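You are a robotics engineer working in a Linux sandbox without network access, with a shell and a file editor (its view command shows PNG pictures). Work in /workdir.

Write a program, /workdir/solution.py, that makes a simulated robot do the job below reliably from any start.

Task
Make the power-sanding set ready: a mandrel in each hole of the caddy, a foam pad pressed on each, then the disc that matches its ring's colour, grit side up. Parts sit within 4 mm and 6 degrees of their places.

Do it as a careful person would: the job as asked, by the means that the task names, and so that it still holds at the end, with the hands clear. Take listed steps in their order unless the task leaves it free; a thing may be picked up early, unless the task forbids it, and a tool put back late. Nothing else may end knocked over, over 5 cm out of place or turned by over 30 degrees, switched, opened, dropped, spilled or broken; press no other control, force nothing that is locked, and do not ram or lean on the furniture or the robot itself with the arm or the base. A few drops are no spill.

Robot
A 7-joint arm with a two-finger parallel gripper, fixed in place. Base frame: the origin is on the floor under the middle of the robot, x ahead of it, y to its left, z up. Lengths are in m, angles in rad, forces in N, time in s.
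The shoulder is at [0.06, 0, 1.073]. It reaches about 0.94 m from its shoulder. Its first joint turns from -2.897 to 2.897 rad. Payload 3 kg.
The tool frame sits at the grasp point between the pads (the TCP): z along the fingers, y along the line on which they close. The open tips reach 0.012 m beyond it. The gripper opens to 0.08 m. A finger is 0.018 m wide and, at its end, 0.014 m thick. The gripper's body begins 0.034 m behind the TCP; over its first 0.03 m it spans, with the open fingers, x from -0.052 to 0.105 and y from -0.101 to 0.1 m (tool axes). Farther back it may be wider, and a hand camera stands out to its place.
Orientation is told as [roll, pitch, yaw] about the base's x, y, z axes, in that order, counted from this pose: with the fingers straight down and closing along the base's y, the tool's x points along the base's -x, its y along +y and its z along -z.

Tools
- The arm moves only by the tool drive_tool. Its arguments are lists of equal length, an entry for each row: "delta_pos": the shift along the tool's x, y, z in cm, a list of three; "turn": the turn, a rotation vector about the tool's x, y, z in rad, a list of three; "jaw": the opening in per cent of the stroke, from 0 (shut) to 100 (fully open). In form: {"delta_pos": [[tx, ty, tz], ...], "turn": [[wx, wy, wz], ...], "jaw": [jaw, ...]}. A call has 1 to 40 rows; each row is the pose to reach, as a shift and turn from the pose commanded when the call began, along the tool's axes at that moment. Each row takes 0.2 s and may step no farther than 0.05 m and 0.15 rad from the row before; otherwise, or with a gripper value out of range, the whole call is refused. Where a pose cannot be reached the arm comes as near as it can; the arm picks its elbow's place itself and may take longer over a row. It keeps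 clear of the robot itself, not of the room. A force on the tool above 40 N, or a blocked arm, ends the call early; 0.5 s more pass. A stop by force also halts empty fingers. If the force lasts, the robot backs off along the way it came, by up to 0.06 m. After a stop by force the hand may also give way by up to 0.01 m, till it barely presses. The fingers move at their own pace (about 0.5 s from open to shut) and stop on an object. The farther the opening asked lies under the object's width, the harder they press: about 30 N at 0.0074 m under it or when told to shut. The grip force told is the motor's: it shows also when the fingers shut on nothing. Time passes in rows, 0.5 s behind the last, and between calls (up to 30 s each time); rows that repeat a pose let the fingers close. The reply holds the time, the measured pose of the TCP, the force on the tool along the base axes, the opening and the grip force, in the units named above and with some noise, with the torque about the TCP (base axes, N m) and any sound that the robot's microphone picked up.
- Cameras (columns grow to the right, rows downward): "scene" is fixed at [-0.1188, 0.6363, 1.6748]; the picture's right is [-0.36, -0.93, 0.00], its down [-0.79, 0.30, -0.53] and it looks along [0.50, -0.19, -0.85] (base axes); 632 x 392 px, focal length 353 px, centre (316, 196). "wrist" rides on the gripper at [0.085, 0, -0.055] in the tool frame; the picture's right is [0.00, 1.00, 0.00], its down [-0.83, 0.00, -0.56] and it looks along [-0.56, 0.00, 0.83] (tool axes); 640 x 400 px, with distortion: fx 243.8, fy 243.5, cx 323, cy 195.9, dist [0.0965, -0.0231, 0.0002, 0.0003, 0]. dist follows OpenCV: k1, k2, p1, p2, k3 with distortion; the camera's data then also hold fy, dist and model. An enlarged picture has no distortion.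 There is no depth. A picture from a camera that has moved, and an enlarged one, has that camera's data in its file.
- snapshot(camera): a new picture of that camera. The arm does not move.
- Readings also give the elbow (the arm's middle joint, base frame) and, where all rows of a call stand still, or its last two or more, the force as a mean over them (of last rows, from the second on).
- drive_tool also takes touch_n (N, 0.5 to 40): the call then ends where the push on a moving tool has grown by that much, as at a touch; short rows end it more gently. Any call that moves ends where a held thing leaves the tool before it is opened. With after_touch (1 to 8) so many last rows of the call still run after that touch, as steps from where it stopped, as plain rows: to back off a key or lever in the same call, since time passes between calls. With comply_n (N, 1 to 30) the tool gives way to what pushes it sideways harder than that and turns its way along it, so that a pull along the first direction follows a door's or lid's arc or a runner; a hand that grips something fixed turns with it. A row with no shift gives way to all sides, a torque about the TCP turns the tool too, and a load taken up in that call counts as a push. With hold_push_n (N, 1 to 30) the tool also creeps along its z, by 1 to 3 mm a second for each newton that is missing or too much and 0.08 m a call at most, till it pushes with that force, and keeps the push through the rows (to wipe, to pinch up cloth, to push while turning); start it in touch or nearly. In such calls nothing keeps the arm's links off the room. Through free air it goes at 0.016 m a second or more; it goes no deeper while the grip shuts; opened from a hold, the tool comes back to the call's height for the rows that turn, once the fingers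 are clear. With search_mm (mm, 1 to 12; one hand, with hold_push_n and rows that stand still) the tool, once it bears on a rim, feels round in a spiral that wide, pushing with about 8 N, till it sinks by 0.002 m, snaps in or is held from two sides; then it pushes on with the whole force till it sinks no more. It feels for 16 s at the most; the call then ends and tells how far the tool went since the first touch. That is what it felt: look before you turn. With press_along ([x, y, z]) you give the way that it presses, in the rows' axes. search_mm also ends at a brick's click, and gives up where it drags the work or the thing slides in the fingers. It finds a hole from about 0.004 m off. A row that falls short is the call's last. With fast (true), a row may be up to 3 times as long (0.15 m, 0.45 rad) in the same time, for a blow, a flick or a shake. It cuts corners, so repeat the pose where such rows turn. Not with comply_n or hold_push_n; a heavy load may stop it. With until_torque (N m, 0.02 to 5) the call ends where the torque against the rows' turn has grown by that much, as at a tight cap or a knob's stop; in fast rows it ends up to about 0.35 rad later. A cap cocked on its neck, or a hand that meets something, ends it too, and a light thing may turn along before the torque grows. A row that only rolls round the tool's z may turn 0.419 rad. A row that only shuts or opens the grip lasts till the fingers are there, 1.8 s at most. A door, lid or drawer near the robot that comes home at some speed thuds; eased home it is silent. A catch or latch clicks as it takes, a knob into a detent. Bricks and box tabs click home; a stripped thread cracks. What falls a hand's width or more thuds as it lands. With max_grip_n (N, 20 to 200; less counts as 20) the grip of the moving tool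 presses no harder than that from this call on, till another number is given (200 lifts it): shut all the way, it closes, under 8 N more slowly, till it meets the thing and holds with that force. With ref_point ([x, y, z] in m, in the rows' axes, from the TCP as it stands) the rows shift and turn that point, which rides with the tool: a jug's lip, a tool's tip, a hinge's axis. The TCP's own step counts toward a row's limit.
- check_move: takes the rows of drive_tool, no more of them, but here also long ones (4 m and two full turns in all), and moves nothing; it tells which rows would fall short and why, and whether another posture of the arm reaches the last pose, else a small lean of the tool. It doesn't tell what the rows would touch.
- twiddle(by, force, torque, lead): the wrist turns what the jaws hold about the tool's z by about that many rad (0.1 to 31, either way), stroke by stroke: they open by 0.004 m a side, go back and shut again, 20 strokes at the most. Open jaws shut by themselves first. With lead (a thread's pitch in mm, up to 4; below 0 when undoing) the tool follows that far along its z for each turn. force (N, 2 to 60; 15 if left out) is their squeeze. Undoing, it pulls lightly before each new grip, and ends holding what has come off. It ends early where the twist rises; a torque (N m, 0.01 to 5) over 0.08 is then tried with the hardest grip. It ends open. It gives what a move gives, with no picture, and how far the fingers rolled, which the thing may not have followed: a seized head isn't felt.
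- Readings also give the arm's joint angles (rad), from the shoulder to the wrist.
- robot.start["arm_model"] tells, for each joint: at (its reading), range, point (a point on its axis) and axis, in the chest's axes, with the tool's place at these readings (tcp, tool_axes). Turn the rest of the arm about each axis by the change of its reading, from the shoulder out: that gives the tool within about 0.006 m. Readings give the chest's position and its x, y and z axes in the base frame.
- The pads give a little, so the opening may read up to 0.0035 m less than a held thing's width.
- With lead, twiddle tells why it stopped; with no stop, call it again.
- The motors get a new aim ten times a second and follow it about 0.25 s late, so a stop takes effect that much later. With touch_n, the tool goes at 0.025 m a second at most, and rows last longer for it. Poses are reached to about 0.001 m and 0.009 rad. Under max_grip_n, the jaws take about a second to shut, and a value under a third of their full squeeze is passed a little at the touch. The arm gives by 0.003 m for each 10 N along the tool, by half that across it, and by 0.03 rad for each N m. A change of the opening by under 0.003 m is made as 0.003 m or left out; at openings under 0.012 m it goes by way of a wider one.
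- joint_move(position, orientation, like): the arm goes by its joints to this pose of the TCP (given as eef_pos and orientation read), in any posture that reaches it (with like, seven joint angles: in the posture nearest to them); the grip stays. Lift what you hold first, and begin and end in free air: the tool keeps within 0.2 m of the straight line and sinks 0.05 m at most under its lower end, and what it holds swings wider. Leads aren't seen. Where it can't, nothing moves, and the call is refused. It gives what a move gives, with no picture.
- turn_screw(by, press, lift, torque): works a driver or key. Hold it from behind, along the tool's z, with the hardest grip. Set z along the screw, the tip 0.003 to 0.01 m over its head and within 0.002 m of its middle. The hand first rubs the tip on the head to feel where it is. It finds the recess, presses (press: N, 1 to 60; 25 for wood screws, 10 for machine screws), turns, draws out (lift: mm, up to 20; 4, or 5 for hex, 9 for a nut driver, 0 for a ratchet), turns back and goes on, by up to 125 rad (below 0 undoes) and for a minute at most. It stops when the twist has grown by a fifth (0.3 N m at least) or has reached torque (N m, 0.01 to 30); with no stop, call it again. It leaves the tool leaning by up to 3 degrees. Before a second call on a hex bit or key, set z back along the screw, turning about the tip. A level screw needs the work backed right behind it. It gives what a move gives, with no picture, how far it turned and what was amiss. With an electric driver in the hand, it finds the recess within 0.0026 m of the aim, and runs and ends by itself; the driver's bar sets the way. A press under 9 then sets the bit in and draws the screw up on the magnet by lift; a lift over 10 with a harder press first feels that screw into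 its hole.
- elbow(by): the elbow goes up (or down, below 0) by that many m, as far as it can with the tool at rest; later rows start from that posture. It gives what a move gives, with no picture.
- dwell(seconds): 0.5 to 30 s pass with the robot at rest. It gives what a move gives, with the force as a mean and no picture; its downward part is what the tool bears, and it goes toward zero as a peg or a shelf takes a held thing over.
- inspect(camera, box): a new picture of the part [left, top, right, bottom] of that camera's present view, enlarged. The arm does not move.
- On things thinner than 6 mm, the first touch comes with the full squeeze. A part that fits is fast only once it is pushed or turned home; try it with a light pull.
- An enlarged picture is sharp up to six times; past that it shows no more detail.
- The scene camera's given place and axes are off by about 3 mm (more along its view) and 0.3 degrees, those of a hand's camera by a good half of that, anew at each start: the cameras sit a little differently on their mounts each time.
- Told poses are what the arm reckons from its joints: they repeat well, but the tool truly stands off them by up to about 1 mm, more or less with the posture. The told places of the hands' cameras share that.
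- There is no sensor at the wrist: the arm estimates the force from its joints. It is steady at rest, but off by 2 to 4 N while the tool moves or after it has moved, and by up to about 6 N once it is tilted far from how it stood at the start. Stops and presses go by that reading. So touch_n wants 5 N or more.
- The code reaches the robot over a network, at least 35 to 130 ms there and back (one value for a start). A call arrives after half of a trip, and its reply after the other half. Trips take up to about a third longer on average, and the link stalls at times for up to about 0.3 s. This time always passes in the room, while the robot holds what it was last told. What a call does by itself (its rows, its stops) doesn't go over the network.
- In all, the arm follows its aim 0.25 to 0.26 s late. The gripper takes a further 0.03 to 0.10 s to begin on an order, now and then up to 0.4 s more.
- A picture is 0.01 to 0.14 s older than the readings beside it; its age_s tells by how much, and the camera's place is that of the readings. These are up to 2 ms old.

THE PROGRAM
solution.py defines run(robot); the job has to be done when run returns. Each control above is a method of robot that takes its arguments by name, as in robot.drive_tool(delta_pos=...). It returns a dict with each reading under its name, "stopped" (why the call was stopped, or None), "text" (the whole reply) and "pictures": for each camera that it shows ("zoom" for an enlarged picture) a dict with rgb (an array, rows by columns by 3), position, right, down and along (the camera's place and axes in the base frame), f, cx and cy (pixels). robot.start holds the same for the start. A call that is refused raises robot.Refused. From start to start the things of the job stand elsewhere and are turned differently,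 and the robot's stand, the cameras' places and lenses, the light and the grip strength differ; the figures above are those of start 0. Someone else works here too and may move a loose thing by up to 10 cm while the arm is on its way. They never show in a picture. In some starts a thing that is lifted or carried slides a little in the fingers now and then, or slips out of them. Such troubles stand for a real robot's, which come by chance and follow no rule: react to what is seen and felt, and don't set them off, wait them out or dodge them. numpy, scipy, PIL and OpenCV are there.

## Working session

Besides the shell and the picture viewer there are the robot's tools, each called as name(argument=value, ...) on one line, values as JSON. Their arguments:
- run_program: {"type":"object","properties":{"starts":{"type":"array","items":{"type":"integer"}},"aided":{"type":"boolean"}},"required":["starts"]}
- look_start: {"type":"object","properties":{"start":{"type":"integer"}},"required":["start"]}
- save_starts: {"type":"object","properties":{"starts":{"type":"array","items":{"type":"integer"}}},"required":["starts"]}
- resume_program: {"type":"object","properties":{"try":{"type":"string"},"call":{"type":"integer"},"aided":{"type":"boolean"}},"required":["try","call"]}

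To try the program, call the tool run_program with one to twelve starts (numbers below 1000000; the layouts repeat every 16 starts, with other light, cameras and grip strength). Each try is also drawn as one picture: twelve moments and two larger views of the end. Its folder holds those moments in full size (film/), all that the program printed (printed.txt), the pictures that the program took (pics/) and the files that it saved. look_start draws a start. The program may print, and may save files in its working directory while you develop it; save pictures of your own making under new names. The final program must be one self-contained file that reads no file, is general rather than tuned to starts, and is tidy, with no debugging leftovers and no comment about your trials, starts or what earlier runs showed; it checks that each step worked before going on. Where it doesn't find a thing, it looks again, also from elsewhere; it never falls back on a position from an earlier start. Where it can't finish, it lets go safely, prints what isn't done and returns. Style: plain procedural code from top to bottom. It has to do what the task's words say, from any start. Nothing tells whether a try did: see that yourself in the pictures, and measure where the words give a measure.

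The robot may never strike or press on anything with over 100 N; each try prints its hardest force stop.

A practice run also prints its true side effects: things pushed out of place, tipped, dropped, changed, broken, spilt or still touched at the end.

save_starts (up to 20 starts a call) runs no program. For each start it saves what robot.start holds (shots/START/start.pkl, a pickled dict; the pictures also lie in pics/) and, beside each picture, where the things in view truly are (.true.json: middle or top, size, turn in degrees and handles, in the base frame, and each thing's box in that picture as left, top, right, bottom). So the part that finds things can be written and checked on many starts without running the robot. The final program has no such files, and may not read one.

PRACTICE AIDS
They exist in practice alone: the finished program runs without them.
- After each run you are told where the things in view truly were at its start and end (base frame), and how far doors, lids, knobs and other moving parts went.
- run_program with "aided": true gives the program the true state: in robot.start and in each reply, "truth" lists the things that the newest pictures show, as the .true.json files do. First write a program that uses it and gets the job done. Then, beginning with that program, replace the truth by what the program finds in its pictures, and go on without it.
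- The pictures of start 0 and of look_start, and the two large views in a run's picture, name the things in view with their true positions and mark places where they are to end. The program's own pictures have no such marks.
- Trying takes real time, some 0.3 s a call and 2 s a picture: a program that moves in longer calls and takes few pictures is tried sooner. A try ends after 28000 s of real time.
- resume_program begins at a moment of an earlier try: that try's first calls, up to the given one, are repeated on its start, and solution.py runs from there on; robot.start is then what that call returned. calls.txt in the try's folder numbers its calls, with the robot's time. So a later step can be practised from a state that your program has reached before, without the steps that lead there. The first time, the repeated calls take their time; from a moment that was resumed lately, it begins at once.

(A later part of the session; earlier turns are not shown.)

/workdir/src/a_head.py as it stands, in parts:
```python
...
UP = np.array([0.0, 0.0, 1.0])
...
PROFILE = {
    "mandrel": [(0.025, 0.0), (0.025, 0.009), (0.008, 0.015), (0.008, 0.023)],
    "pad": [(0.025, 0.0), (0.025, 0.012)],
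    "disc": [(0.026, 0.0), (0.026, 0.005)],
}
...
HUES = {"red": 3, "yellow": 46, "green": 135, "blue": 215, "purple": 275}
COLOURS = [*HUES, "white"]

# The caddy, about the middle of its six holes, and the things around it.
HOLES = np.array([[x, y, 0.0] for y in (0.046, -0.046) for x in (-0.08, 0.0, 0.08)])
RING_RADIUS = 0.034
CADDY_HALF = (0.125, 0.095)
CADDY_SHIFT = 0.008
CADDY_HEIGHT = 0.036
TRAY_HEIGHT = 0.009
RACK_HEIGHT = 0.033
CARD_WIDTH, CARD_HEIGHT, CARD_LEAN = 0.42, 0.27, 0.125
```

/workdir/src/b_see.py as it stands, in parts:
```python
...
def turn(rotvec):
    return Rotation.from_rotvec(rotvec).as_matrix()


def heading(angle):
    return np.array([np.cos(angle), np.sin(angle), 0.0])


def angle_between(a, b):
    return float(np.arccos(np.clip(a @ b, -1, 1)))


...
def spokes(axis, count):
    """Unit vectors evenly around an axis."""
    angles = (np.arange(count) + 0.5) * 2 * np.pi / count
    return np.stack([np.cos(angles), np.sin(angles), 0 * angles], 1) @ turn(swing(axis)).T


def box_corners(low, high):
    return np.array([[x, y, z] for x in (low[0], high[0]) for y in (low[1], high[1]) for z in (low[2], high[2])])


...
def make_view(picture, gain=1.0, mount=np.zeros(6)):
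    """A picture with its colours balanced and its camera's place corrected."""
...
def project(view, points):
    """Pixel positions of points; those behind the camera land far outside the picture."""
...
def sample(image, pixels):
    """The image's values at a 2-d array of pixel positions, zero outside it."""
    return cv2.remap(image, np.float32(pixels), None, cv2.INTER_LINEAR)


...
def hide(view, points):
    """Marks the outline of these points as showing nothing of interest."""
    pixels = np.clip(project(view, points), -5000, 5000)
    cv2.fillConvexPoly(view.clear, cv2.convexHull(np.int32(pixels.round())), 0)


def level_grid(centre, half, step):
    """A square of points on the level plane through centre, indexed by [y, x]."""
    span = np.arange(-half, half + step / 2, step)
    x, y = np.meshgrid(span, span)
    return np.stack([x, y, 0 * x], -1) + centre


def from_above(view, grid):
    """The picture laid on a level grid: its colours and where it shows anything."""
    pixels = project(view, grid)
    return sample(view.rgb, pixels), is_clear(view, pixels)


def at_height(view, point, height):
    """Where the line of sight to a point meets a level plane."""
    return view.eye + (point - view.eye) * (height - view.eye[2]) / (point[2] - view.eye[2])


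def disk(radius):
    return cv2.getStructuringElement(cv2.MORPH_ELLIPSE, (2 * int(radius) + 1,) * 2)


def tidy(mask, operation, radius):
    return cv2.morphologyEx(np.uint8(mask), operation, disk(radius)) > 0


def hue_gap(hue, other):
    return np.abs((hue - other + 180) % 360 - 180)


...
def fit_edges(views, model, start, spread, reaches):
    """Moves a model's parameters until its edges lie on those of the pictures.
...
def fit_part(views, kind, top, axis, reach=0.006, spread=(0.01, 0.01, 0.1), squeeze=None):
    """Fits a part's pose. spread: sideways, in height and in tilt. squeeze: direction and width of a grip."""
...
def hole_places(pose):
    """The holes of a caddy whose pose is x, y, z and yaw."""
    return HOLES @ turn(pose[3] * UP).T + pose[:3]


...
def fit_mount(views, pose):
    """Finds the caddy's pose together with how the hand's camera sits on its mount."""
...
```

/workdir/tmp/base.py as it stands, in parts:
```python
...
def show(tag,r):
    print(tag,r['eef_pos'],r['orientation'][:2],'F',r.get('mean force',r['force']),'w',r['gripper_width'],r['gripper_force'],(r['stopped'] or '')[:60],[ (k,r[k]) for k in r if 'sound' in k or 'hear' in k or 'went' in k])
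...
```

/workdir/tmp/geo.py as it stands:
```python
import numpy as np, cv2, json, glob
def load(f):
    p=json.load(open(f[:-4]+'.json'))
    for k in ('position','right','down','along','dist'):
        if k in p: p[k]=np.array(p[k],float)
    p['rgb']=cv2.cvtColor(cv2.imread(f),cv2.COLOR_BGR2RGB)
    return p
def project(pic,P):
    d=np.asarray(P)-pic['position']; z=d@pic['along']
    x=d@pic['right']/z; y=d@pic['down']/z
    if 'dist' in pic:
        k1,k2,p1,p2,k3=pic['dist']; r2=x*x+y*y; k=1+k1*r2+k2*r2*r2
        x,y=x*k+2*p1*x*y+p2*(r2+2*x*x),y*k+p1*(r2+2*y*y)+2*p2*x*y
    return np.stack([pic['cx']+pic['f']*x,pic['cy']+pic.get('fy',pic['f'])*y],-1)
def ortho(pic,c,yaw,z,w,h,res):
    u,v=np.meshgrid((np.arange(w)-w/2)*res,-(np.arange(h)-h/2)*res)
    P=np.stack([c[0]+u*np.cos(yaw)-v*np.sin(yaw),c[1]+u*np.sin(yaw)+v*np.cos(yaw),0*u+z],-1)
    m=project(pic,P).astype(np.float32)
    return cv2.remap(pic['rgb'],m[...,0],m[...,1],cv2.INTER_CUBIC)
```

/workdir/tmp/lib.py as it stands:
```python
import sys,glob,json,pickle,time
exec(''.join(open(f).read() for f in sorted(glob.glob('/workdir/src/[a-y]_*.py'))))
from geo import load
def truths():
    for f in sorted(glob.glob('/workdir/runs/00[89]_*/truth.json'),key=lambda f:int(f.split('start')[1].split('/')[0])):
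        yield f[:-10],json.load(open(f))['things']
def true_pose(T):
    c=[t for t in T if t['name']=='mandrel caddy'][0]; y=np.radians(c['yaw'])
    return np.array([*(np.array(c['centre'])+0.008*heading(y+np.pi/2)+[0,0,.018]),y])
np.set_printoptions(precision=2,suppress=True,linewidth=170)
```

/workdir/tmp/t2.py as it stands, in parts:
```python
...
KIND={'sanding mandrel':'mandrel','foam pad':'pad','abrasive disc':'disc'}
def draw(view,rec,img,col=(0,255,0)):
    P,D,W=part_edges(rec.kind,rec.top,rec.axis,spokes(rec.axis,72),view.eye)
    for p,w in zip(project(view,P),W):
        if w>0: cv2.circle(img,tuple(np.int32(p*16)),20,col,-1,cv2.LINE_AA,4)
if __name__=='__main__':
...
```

```bash
cd /workdir && cat > src/c_find.py <<'E'


# ---------------------------------------------------------------- finding things

def block(centre, yaw=0.0, half=(0.0, 0.0), radius=0.0, slope=0.0):
    """Something that stands on the table: a rounded rectangle about centre, which lies in its top."""
    return Record(centre=np.array(centre), yaw=yaw, half=np.array(half), radius=radius, slope=slope)


def block_around(cells, grid, height):
    """The smallest rectangular block that holds these cells of a grid."""
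    centre, size, angle = cv2.minAreaRect(np.float32(grid[cells][:, :2]))
    return block([*centre, height], np.radians(angle), np.array(size) / 2)


def gaps_to(thing, points):
    """How far each point stays clear of a block."""
    local = (points - thing.centre) @ turn(thing.yaw * UP)
    x, y = np.abs(local[..., 0]) - thing.half[0], np.abs(local[..., 1]) - thing.half[1]
    beside = np.hypot(np.maximum(x, 0), np.maximum(y, 0)) + np.minimum(np.maximum(x, y), 0) - thing.radius
    return np.maximum(beside, (local[..., 2] - thing.slope * local[..., 1]) / np.hypot(1, thing.slope))


def blobs(mask, least):
    """The connected pieces of a mask that have at least so many cells."""
    count, labels, stats, _ = cv2.connectedComponentsWithStats(np.uint8(mask))
    return [labels == label for label in range(1, count) if stats[label, cv2.CC_STAT_AREA] >= least]


def colour_masks(job, view, grid):
    """Sorts the cells of a level grid by the colour that the view shows there, judged against the table's."""
    rgb, seen = from_above(view, grid)
    hue, saturation, value = cv2.split(cv2.cvtColor(rgb, cv2.COLOR_RGB2HSV))
    around = level_grid(np.array([*view.eye[:2], job.table]), 0.5, 0.01)
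    rgb, usable = from_above(view, around)
    hsv = cv2.cvtColor(rgb, cv2.COLOR_RGB2HSV)[usable & (gaps_to(caddy_block(job), around) > 0.02)]
    wooden = hsv[(hue_gap(hsv[:, 0], WOOD_HUE) < 12) & (hsv[:, 1] > 0.2) & (hsv[:, 1] < 0.5) & (hsv[:, 2] > 0.2)]
    wood = np.median(wooden, axis=0) if len(wooden) > 20 else (WOOD_HUE, 0.4, 0.5)
    light = value / wood[2]
    masks = {name: (hue_gap(hue, middle) < 18) & (saturation > 0.3) & (light > 0.5) for name, middle in HUES.items()}
    masks["yellow"] &= (hue > wood[0] + 7) & (saturation > 0.5)
    masks["white"] = (saturation < 0.14) & (light > 1.15)
    masks["black"] = (saturation < 0.16) & (light < 0.43)
    masks["orange"] = (hue_gap(hue, wood[0]) < 7) & (saturation > wood[1] + 0.1) & (light > 0.6)
    masks["wood"] = (hue_gap(hue, wood[0]) < 12) & (saturation > 0.2) & (light > 0.8)
    masks["mat"] = (hue_gap(hue, MAT_HUE) < 70) & (saturation > 0.04) & (saturation < 0.3) & (np.abs(light - 0.65) < 0.3)
    return {name: mask & seen for name, mask in masks.items()}


def caddy_block(job):
    return block(job.caddy[:3] - CADDY_SHIFT * heading(job.caddy[3] + np.pi / 2), job.caddy[3], CADDY_HALF)


def read_rings(views, pose):
    """Returns the caddy's pose with its bare margin in front, its rings' colours and the camera's white balance."""
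    def ring_colours(pose):
        circles = hole_places(pose)[:, None] + 0.6 * RING_RADIUS * spokes(UP, 24)
        return np.median([sample(view.rgb, project(view, circles)) for view in views], axis=(0, 2))

    def outline_share(pose):
        centre = pose[:3] - CADDY_SHIFT * heading(pose[3] + np.pi / 2)
        run = np.linspace(-0.1, 0.1, 30)[:, None] * heading(pose[3])
        points = np.vstack([centre + run + side * CADDY_HALF[1] * heading(pose[3] + np.pi / 2) for side in (-1, 1)])
        edges = points, np.tile(heading(pose[3]), (60, 1)), np.ones(60)
        return fit_edges(views, lambda values, view: (points + values[0] * UP, *edges[1:]), [0], [0.001], [0.002] * 2)[1]

    pose = max((pose, pose + [0, 0, 0, np.pi]), key=outline_share)
    rgb = np.float32(ring_colours(pose))
    white = rgb[np.argmax(rgb.min(1))]
    gain = white.mean() / white
    hue, saturation, _ = cv2.cvtColor((rgb * gain)[None], cv2.COLOR_RGB2HSV)[0].T
    costs = [hue_gap(hue, middle) + 90 * (saturation < 0.15) for middle in HUES.values()] + [200 * saturation]
    _, order = linear_sum_assignment(np.array(costs).T)
    return pose, [COLOURS[index] for index in order], gain


def find_card(job, view):
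    """The instruction card, from its lower edge: a sloping block, or None."""
    step = 0.003
    grid = level_grid(np.array([*job.caddy[:2], job.table]), 0.7, step)
    paper = tidy(colour_masks(job, view, grid)["white"], cv2.MORPH_CLOSE, 2)
    edges = []
    for sheet in blobs(paper, 0.015 / step ** 2):
        outline = max(cv2.findContours(np.uint8(sheet), cv2.RETR_EXTERNAL, cv2.CHAIN_APPROX_NONE)[0], key=len)[:, 0]
        points = grid[outline[:, 1], outline[:, 0]]
        middle = grid[sheet].mean(0)
        towards = np.arctan2(*(middle - job.caddy[:3])[1::-1])
        for yaw in towards + np.radians(np.arange(-50, 50, 0.5)):
            depths = points @ heading(yaw)
            for depth in np.arange(depths.min(), depths.min() + 0.06, step):
                on_line = np.abs(depths - depth) < step
                edges.append((on_line.sum(), yaw, depth, points[on_line] @ heading(yaw - np.pi / 2)))
    if not edges:
        return None
    count, yaw, depth, run = max(edges, key=lambda edge: edge[0])
    if count * step < CARD_WIDTH / 2 or abs(np.ptp(run) - CARD_WIDTH) > 0.06:
        return None
    foot = (run.min() + run.max()) / 2 * heading(yaw - np.pi / 2) + depth * heading(yaw) + job.table * UP
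    half = [CARD_WIDTH / 2 + abs(np.ptp(run) - CARD_WIDTH) / 2, CARD_LEAN / 2]
    return block(foot + (CARD_LEAN * heading(yaw) + CARD_HEIGHT * UP) / 2, yaw - np.pi / 2, half, 0.0, CARD_HEIGHT / CARD_LEAN)


def card_corners(card):
    corners = box_corners([*-card.half, 0], [*card.half, 0])
    corners[:, 2] = card.slope * corners[:, 1]
    return corners @ turn(card.yaw * UP).T + card.centre


def find_trays(job, views):
    """Blocks for the trays and for the wooden racks in them."""
    step = 0.003

    def votes(height, name, rival):
        grid = level_grid(np.array([*job.caddy[:2], job.table + height]), 0.7, step)
        masks = [colour_masks(job, view, grid) for view in views]
        return grid, sum(np.int32(mask[name]) - mask[rival] for mask in masks) > 0

    grid, mat = votes(TRAY_HEIGHT, "mat", "wood")
    mat = tidy(tidy(mat, cv2.MORPH_OPEN, 2), cv2.MORPH_CLOSE, 6)
    trays = [block_around(cells, grid, job.table + TRAY_HEIGHT) for cells in blobs(mat, 0.015 / step ** 2)]
    trays = [tray for tray in trays if tray.half.max() < 0.25]
    grid, wood = votes(RACK_HEIGHT, "wood", "mat")
    racks = []
    for tray in trays:
        inside = gaps_to(tray, grid - UP) < -0.008
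        bars = [block_around(cells, grid, job.table + RACK_HEIGHT)
                for cells in blobs(tidy(wood & inside, cv2.MORPH_OPEN, 3), 0.0015 / step ** 2)]
        racks += [bar for bar in bars if bar.half.max() > 2 * bar.half.min()]
        tray.half += 0.005
    return trays + racks


def middle_of(part):
    return part.top - PROFILE[part.kind][1][1] / 2 * part.axis


def other_postures(kind):
    """The ways in which a loose part may rest: its axis and the height of its middle over the table."""
    tilts = [(68, 12, 0.028), (35, 6, 0.04)] if kind == "mandrel" else [(20, 5, 0.014), (50, 6, 0.025)]
    return [(UP, REST_HEIGHT[kind])] + [(turn(np.radians(tilt) * side) @ UP, height)
                                        for tilt, count, height in tilts for side in spokes(UP, count)]


def measure_part(job, views, part):
    """Fits a part from where it is believed to be, and in its other postures if that fits badly."""
    best = fit_part(views, part.kind, part.top, part.axis)
    if best.share < 0.85:
        for axis, height in other_postures(part.kind):
            middle = at_height(views[0], middle_of(part), job.table + height)
            fit = fit_part(views, part.kind, middle + PROFILE[part.kind][1][1] / 2 * axis, axis)
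            if fit.share > best.share + 0.04:
                best = fit
    return best


def spot_parts(job, view, centre, half):
    """The parts that a view shows within a square about centre."""
    step = 0.002
    grid = level_grid(np.array([*centre[:2], job.table + 0.025]), half, step)
    masks = colour_masks(job, view, grid)
    parts = []
    for colour, kind in KIND_OF.items():
        mask = tidy(masks[colour], cv2.MORPH_CLOSE, 1)
        depth = cv2.GaussianBlur(cv2.distanceTransform(np.uint8(mask), cv2.DIST_L2, 5) * step, (0, 0), 1.5)
        peaks = (depth == cv2.dilate(depth, disk(10))) & (depth > (0.008 if kind == "mandrel" else 0.011)) & (depth < 0.04)
        for point in grid[peaks]:
            top = at_height(view, point, job.table + REST_HEIGHT[kind]) + PROFILE[kind][1][1] / 2 * UP
            part = measure_part(job, [view], Record(kind=kind, top=top, axis=UP))
            face = at_height(view, (middle_of(part) + 0.016 * spokes(part.axis, 16)).T, grid[0, 0, 2]) if False else None
            part.colour = colour
            if (part.share > 0.6 and -0.01 < middle_of(part)[2] - job.table < 0.11
                    and all(np.linalg.norm(middle_of(part) - middle_of(other)) > 0.02 for other in parts)):
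                parts.append(part)
    return parts
E
sed -i '/face = at_height/d' src/c_find.py
python3 - <<'E'
s=open('/workdir/src/a_head.py').read()
s=s.replace('''COLOURS = [*HUES, "white"]
''','''COLOURS = [*HUES, "white"]
KIND_OF = {"black": "mandrel", "orange": "pad", **{colour: "disc" for colour in COLOURS}}
REST_HEIGHT = {"mandrel": 0.047, "pad": 0.012, "disc": 0.02}
''').replace('''CARD_WIDTH, CARD_HEIGHT, CARD_LEAN = 0.42, 0.27, 0.125
''','''CARD_WIDTH, CARD_HEIGHT, CARD_LEAN = 0.42, 0.27, 0.125
WOOD_HUE, MAT_HUE = 34, 130
''')
open('/workdir/src/a_head.py','w').write(s)
E
cd tmp && cat > t4.py <<'E'
from lib import *
from t2 import draw,KIND
ims=[]
def drawblock(v,b,im,col):
    c=box_corners([*-b.half,0],[*b.half,0])[[0,2,6,4]]; c[:,2]=b.slope*c[:,1]; c=c@turn(b.yaw*UP).T+b.centre
    P=np.vstack([np.linspace(c[i],c[(i+1)%4],20) for i in range(4)])
    cv2.polylines(im,[np.int32(project(v,P).clip(-3000,3000))],True,col,1,cv2.LINE_AA)
if __name__=='__main__':
 for d,T in truths():
    t0=time.time()
    ws=sorted(glob.glob(d+'pics/*wrist.png'))
    cal=[make_view(load(f)) for f in ws[4:9]]
    pose,m,sh=fit_mount(cal,true_pose(T))
    p2,rings,gain=read_rings(cal,pose+[0,0,0,np.pi])
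    job=Record(caddy=p2,table=p2[2]-CADDY_HEIGHT)
    vs=[make_view(load(f),gain,m) for f in ws[1:4]]
    for v in vs: v.clear[262:,:235]=0; v.clear[262:,405:]=0
    card=find_card(job,vs[1])
    if card:
        for v in vs: hide(v,card_corners(card))
    fx=find_trays(job,vs); t1=time.time()
    out=[]
    for v in vs[::-1][:2]: pass
    v=vs[1]; parts=spot_parts(job,v,job.caddy,0.6)
    im=load(ws[2])['rgb'].copy()
    for p in parts: draw(v,p,im)
    for b in fx+([card] if card else []): drawblock(v,b,im,(255,0,255))
    ims.append(im)
    err=[]
    for p in parts:
        mid=p.top-p.axis*(0.0235 if p.kind=='mandrel' else PROFILE[p.kind][1][1]/2)
        err.append(min(np.linalg.norm(mid-t['centre']) for t in T if KIND.get(t['name'])==p.kind)*1e3)
    print(d[-8:],'flip ok' if abs(np.sin((p2[3]-pose[3])/2))<.1 else 'FLIP',''.join(r[0] for r in rings),card is not None,len(fx),[sum(p.kind==k for p in parts) for k in PROFILE],np.sort(err)[-3:],'%.2f'%min(p.share for p in parts),'%.1f %.1f'%(t1-t0,time.time()-t1))
 while len(ims)%3: ims.append(ims[0]*0)
 cv2.imwrite('a.png',np.vstack([np.hstack(ims[i:i+3]) for i in range(0,len(ims),3)])[...,::-1])
E
python3 t4.py
```

```text
_start0/ flip ok rygbpw True 1 [5, 6, 8] [ 79.22 127.69 155.53] 0.60 0.8 3.5
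_start1/ flip ok rygbpw True 3 [4, 3, 6] [ 77.27 112.38 139.4 ] 0.85 0.7 2.9
_start2/ flip ok rygbpw True 1 [6, 6, 6] [10.48 80.16 96.93] 0.73 0.7 2.7
_start3/ flip ok rygbpw True 1 [6, 4, 6] [12.77 15.67 79.46] 0.71 0.7 2.9
_start4/ FLIP wpbgyr True 3 [5, 6, 6] [ 9.91 11.8  14.88] 0.83 0.7 4.3
_start5/ flip ok rygbpw True 5 [4, 3, 6] [ 7.5   7.91 10.77] 0.90 0.7 2.5
_start6/ flip ok rygbpw True 4 [6, 3, 6] [ 78.7  85.2 171.4] 0.88 0.8 1.8
_start8/ flip ok rygbpw True 5 [4, 6, 6] [11.67 72.5  76.39] 0.88 0.7 2.8
_start9/ flip ok rygbpw True 1 [5, 6, 6] [ 12.48  77.4  161.79] 0.77 0.7 2.8
start10/ flip ok rygbpw True 5 [4, 3, 6] [ 8.2   8.35 10.24] 0.81 0.7 2.8
start11/ flip ok rygbpw True 5 [6, 3, 6] [ 8.64 11.2  13.27] 0.68 0.7 2.6
start12/ flip ok rygbpw False 5 [10, 5, 21] [576.46 576.5  679.22] 0.60 0.7 9.6
start13/ flip ok rygbpw True 3 [5, 6, 6] [ 9.88  9.92 78.28] 0.85 0.8 3.3
start14/ flip ok rygbpw True 4 [6, 6, 6] [ 6.98  7.93 11.23] 0.82 0.7 3.7
start15/ flip ok rygbpw True 5 [6, 6, 6] [78.34 87.83 88.38] 0.61 0.8 3.3
```

View /workdir/tmp/a.png

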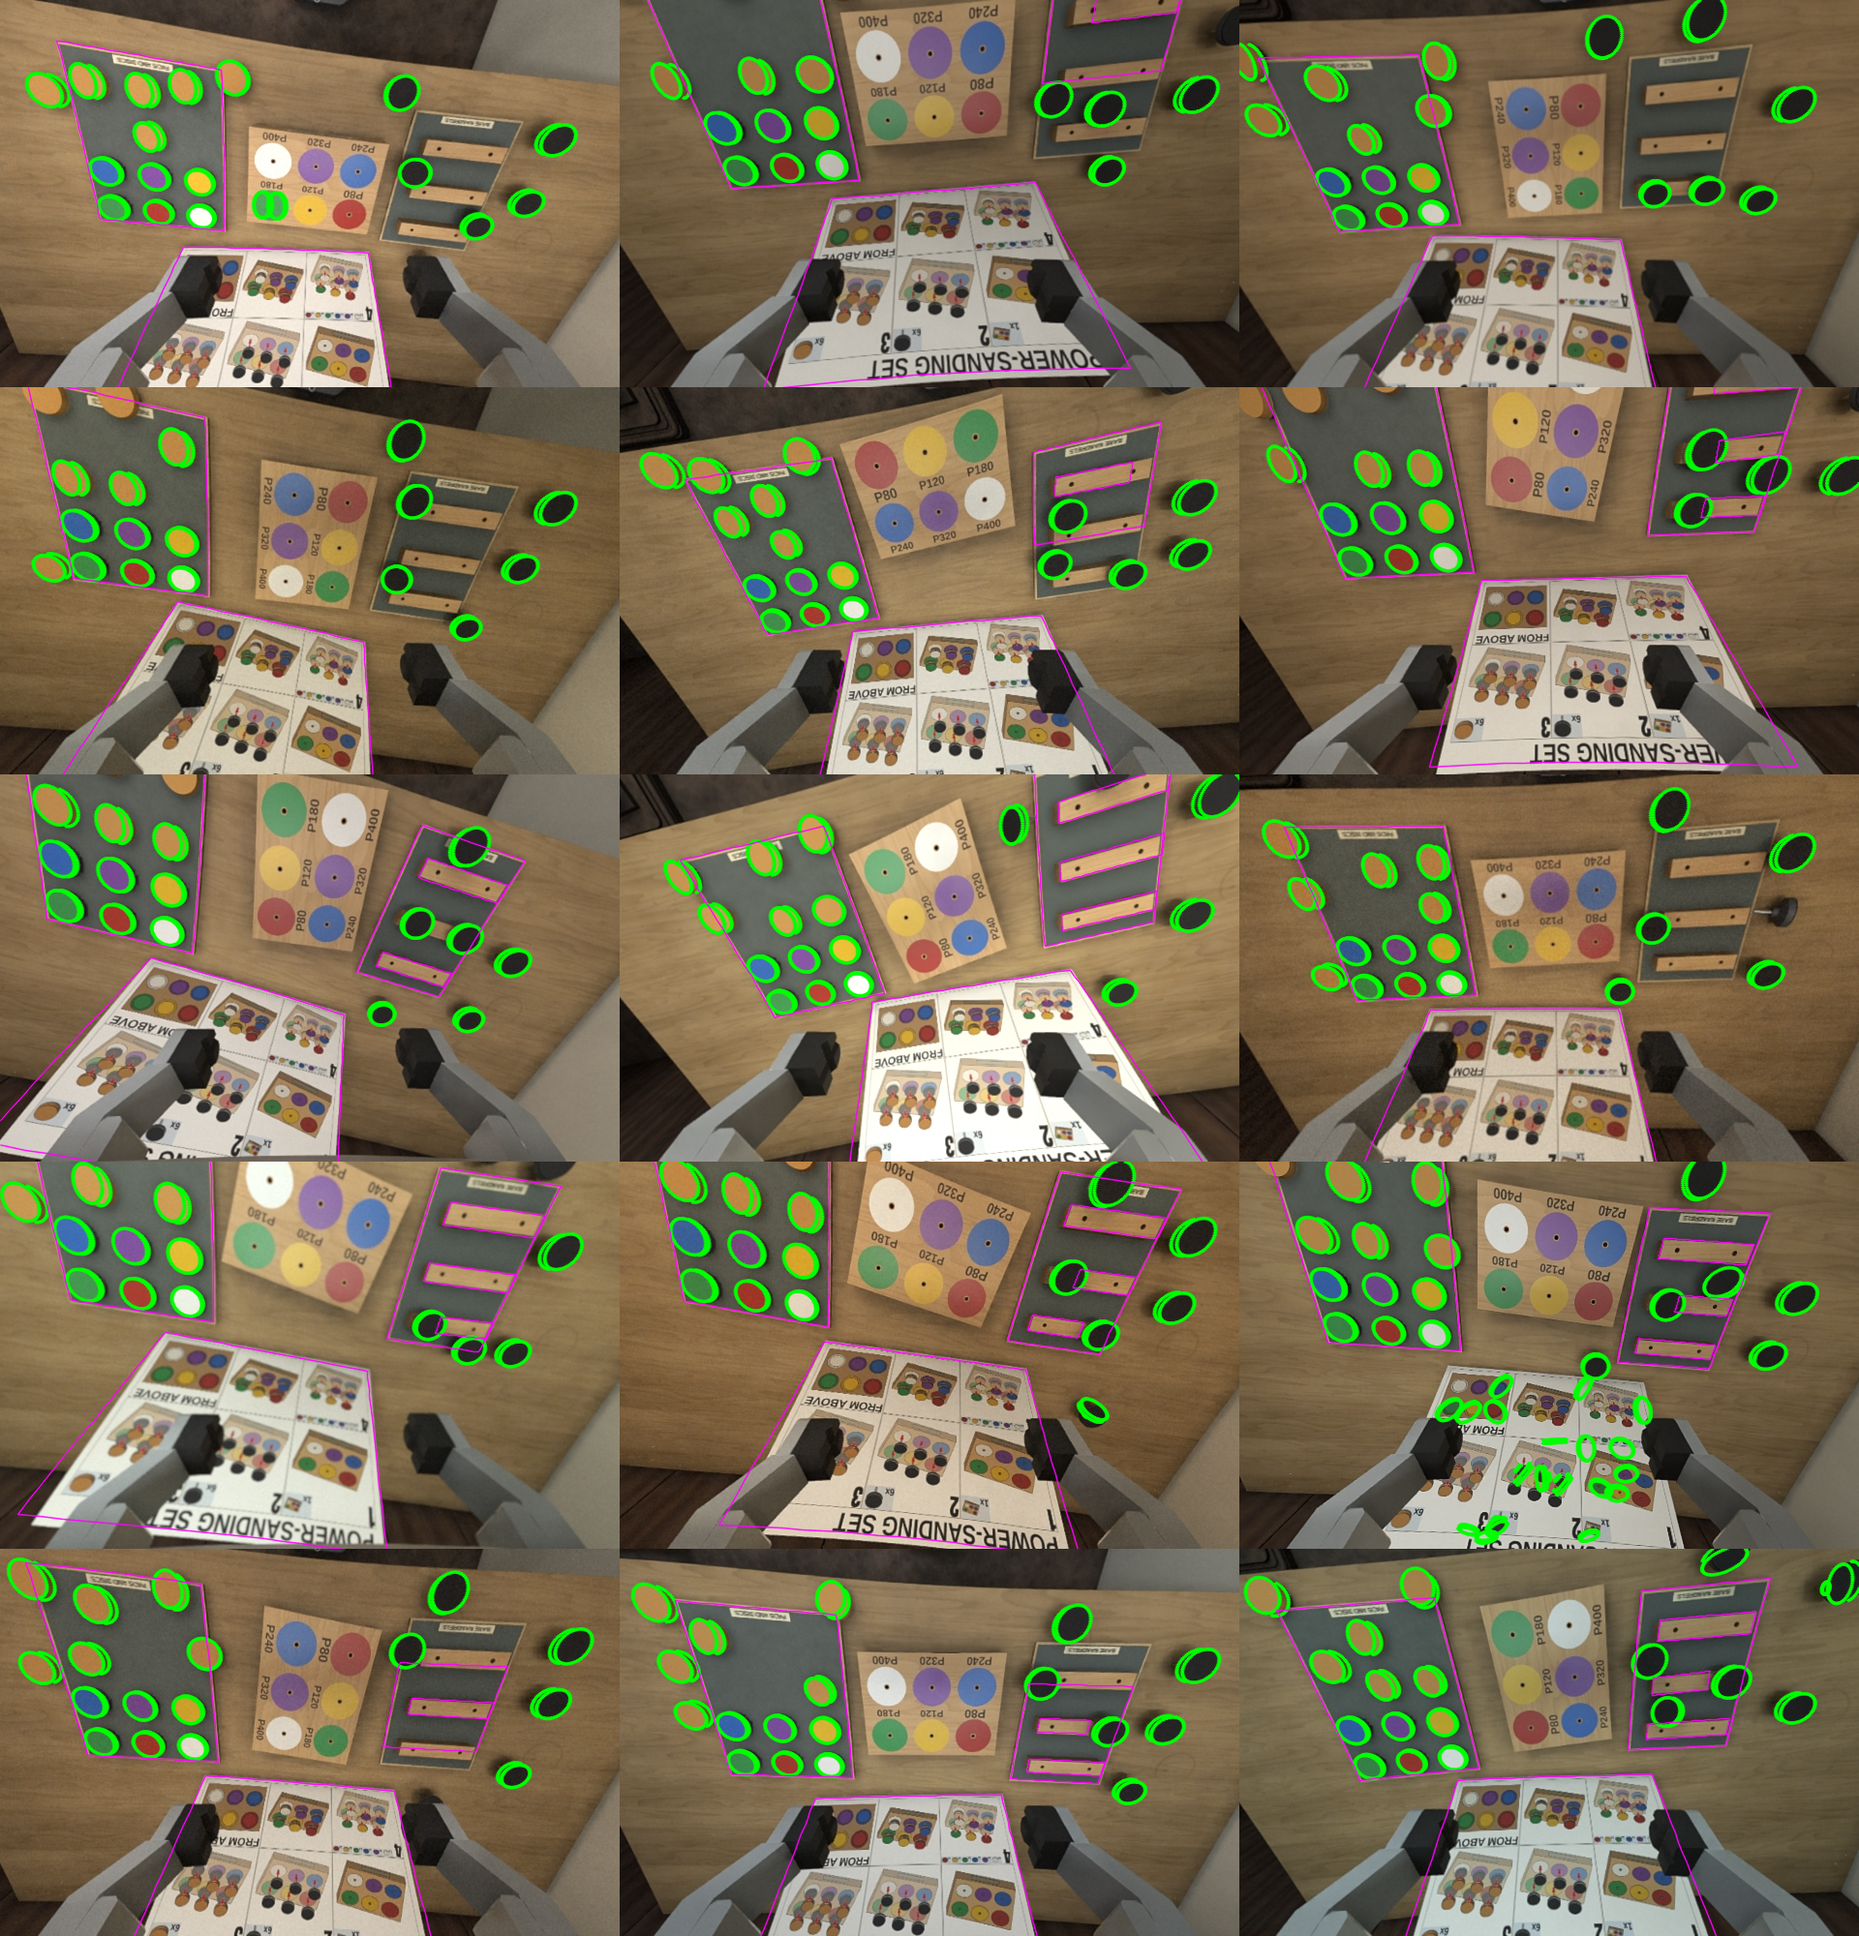

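```bash
cd /workdir && python3 - <<'E'
import re
s=open('src/c_find.py').read()
a=s.index('def caddy_block'); b=s.index('def card_corners')
s=s[:a]+'''def caddy_block(job):
    return block(job.caddy[:3], job.caddy[3], CADDY_HALF)


def read_rings(views, pose):
    """The colours of the caddy's rings, and the white balance that the white one gives."""
    circles = hole_places(pose)[:, None] + 0.6 * RING_RADIUS * spokes(UP, 24)
    rgb = np.median([sample(view.rgb, project(view, circles)) for view in views], axis=(0, 2))
    white = rgb[np.argmax(rgb.min(1))]
    gain = white.mean() / white
    hue, saturation, _ = cv2.cvtColor(np.float32([rgb * gain]), cv2.COLOR_RGB2HSV)[0].T
    costs = [hue_gap(hue, middle) + 90 * (saturation < 0.15) for middle in HUES.values()] + [200 * saturation]
    _, order = linear_sum_assignment(np.transpose(costs))
    return [COLOURS[index] for index in order], gain


def vote(job, views, height, colour, rivals):
    """A level grid round the caddy, and the cells that more views show in this colour than in a rival one."""
    grid = level_grid(np.array([*job.caddy[:2], job.table + height]), 0.7, CELL)
    masks = [colour_masks(job, view, grid) for view in views]
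    return grid, sum(np.int32(mask[colour]) - sum(mask[rival] for rival in rivals) for mask in masks) > 0


def find_card(job, views):
    """The instruction card, found by its lower edge, as a sloping block; None if it doesn't show."""
    grid, paper = vote(job, views, 0.0, "pale", ["wood"])
    paper = np.float32(tidy(paper, cv2.MORPH_CLOSE, 2))
    offsets = level_grid(np.zeros(3), 80 * CELL, CELL)
    ahead = azimuth(job.caddy)
    best = (0.5, None, None)
    for yaw in ahead + np.radians(np.arange(-75, 75, 1.5)):
        along, back = np.abs(offsets @ heading(yaw - np.pi / 2)), offsets @ heading(yaw)
        inside = (along < CARD_WIDTH / 2) & (back >= 0) & (back < 0.01)
        outside = (along < CARD_WIDTH / 2 + 0.02) & (np.abs(back) < 0.01) & ~inside
        scores = cv2.filter2D(paper, -1, inside / inside.sum() - 1.5 * outside / outside.sum())
        if scores.max() > best[0]:
            best = (scores.max(), yaw, grid.reshape(-1, 3)[np.argmax(scores)])
    _, yaw, foot = best
    if foot is None:
        return None
    middle = foot + (CARD_LEAN * heading(yaw) + CARD_HEIGHT * UP) / 2
    return block(middle, yaw - np.pi / 2, [CARD_WIDTH / 2 + 0.005, CARD_LEAN / 2], 0.0, CARD_HEIGHT / CARD_LEAN)


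'''+s[b:]
a=s.index('def find_trays'); b=s.index('def middle_of')
s=s[:a]+'''def find_trays(job, views):
    """Blocks for the trays and for the wooden racks in them."""
    grid, mat = vote(job, views, TRAY_HEIGHT, "mat", ["wood"])
    mat = tidy(tidy(mat, cv2.MORPH_OPEN, 2), cv2.MORPH_CLOSE, 0.035 / CELL)
    trays = [block_around(cells, grid) for cells in blobs(mat, 0.015 / CELL ** 2)]
    trays = [tray for tray in trays if tray.half.max() < 0.22]
    grid, wood = vote(job, views, RACK_HEIGHT, "wood", ["mat"])
    racks = []
    for tray in trays:
        inside = gaps_to(tray, grid - UP) < -0.008
        bars = [block_around(cells, grid) for cells in blobs(tidy(wood & inside, cv2.MORPH_OPEN, 3), 0.0012 / CELL ** 2)]
        racks += [bar for bar in bars if bar.half.min() < 0.021 and bar.half.max() > 1.5 * bar.half.min()]
        tray.half += 0.005
    return trays + racks


'''+s[b:]
s=s.replace('def block_around(cells, grid, height):','def block_around(cells, grid):').replace('block([*centre, height], np.radians','block([*centre, grid[0, 0, 2]], np.radians')
s=s.replace('''    masks["black"] = (saturation < 0.16) & (light < 0.43)
''','''    masks["pale"] = (saturation < 0.16) & (light > 0.9)
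    masks["black"] = (saturation < 0.18) & (light < 0.45) | (saturation < 0.07) & (light < 0.6)
''')
s=s.replace('''        for point in grid[peaks]:
''','''        for point in grid[peaks]:
            on_caddy = at_height(view, point, job.caddy[2])
            if kind == "disc" and np.linalg.norm(on_caddy - hole_places(job.caddy)[job.rings.index(colour)]) < RING_RADIUS:
                continue
''')
open('src/c_find.py','w').write(s)
s=open('src/a_head.py').read()
s=s.replace('CADDY_HALF = (0.125, 0.095)\nCADDY_SHIFT = 0.008\n','CADDY_HALF = (0.125, 0.103)\n').replace('WOOD_HUE, MAT_HUE = 34, 130\n','WOOD_HUE, MAT_HUE = 34, 130\nCELL = 0.003\n\nSHOULDER = np.array([0.06, 0.0, 1.073])\n')
open('src/a_head.py','w').write(s)
s=open('src/b_see.py').read()
s=s.replace('''def angle_between''','''def azimuth(point):
    """The direction in which a point lies from the shoulder."""
    return np.arctan2(point[1] - SHOULDER[1], point[0] - SHOULDER[0])


def angle_between''')
open('src/b_see.py','w').write(s)
s=open('tmp/t4.py').read()
s=s.replace('p2,rings,gain=read_rings(cal,pose+[0,0,0,np.pi])','p2=pose; rings,gain=read_rings(cal,pose)').replace('job=Record(caddy=p2,','job=Record(rings=rings,caddy=p2,').replace('find_card(job,vs[1])','find_card(job,vs)')
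s=s.replace("cv2.imwrite('a.png',np.vstack([np.hstack(ims[i:i+3]) for i in range(0,len(ims),3)])[...,::-1])","cv2.imwrite('a.png',cv2.resize(np.vstack([np.hstack(ims[i:i+3]) for i in range(0,len(ims),3)])[...,::-1],None,fx=.75,fy=.75,interpolation=cv2.INTER_AREA))")
open('tmp/t4.py','w').write(s)
s=open('tmp/t2.py').read()
s=s.replace("20,col,-1","12,col,-1")
open('tmp/t2.py','w').write(s)
E
cd tmp && python3 t4.py
```

```text
_start0/ flip ok rygbpw True 5 [5, 6, 6] [ 9.12 15.11 79.22] 0.80 1.8 2.1
_start1/ flip ok rygbpw True 5 [4, 3, 6] [ 77.27 112.38 139.4 ] 0.85 1.7 1.6
_start2/ flip ok rygbpw True 4 [6, 6, 6] [10.88 80.16 96.93] 0.73 1.6 0.9
_start3/ flip ok rygbpw True 5 [6, 4, 6] [12.77 15.67 79.44] 0.71 1.6 3.4
_start4/ flip ok rygbpw True 5 [5, 6, 6] [ 9.91 11.8  14.88] 0.82 1.7 1.7
_start5/ flip ok rygbpw True 5 [4, 3, 6] [ 7.91 10.77 28.15] 0.84 1.7 1.5
_start6/ flip ok rygbpw True 4 [6, 3, 6] [ 78.7  85.2 171.4] 0.88 1.5 0.7
_start8/ flip ok rygbpw True 5 [4, 6, 6] [11.67 72.5  76.39] 0.88 1.7 2.2
_start9/ flip ok rygbpw True 5 [5, 6, 6] [ 12.48  77.4  161.79] 0.76 1.8 3.7
start10/ flip ok rygbpw True 5 [4, 3, 6] [ 8.69  8.89 10.24] 0.81 1.7 1.2
start11/ flip ok rygbpw True 5 [6, 3, 6] [ 8.64 11.2  13.27] 0.68 1.7 1.2
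start12/ flip ok rygbpw True 5 [6, 5, 6] [10.87 11.21 86.66] 0.86 1.8 1.0
start13/ flip ok rygbpw True 5 [5, 6, 6] [ 9.88  9.92 78.28] 0.85 1.8 1.1
start14/ flip ok rygbpw True 5 [6, 6, 6] [ 6.98  7.93 11.23] 0.82 1.8 1.5
start15/ flip ok rygbpw True 5 [6, 6, 6] [78.34 87.75 88.38] 0.61 1.8 2.2
```

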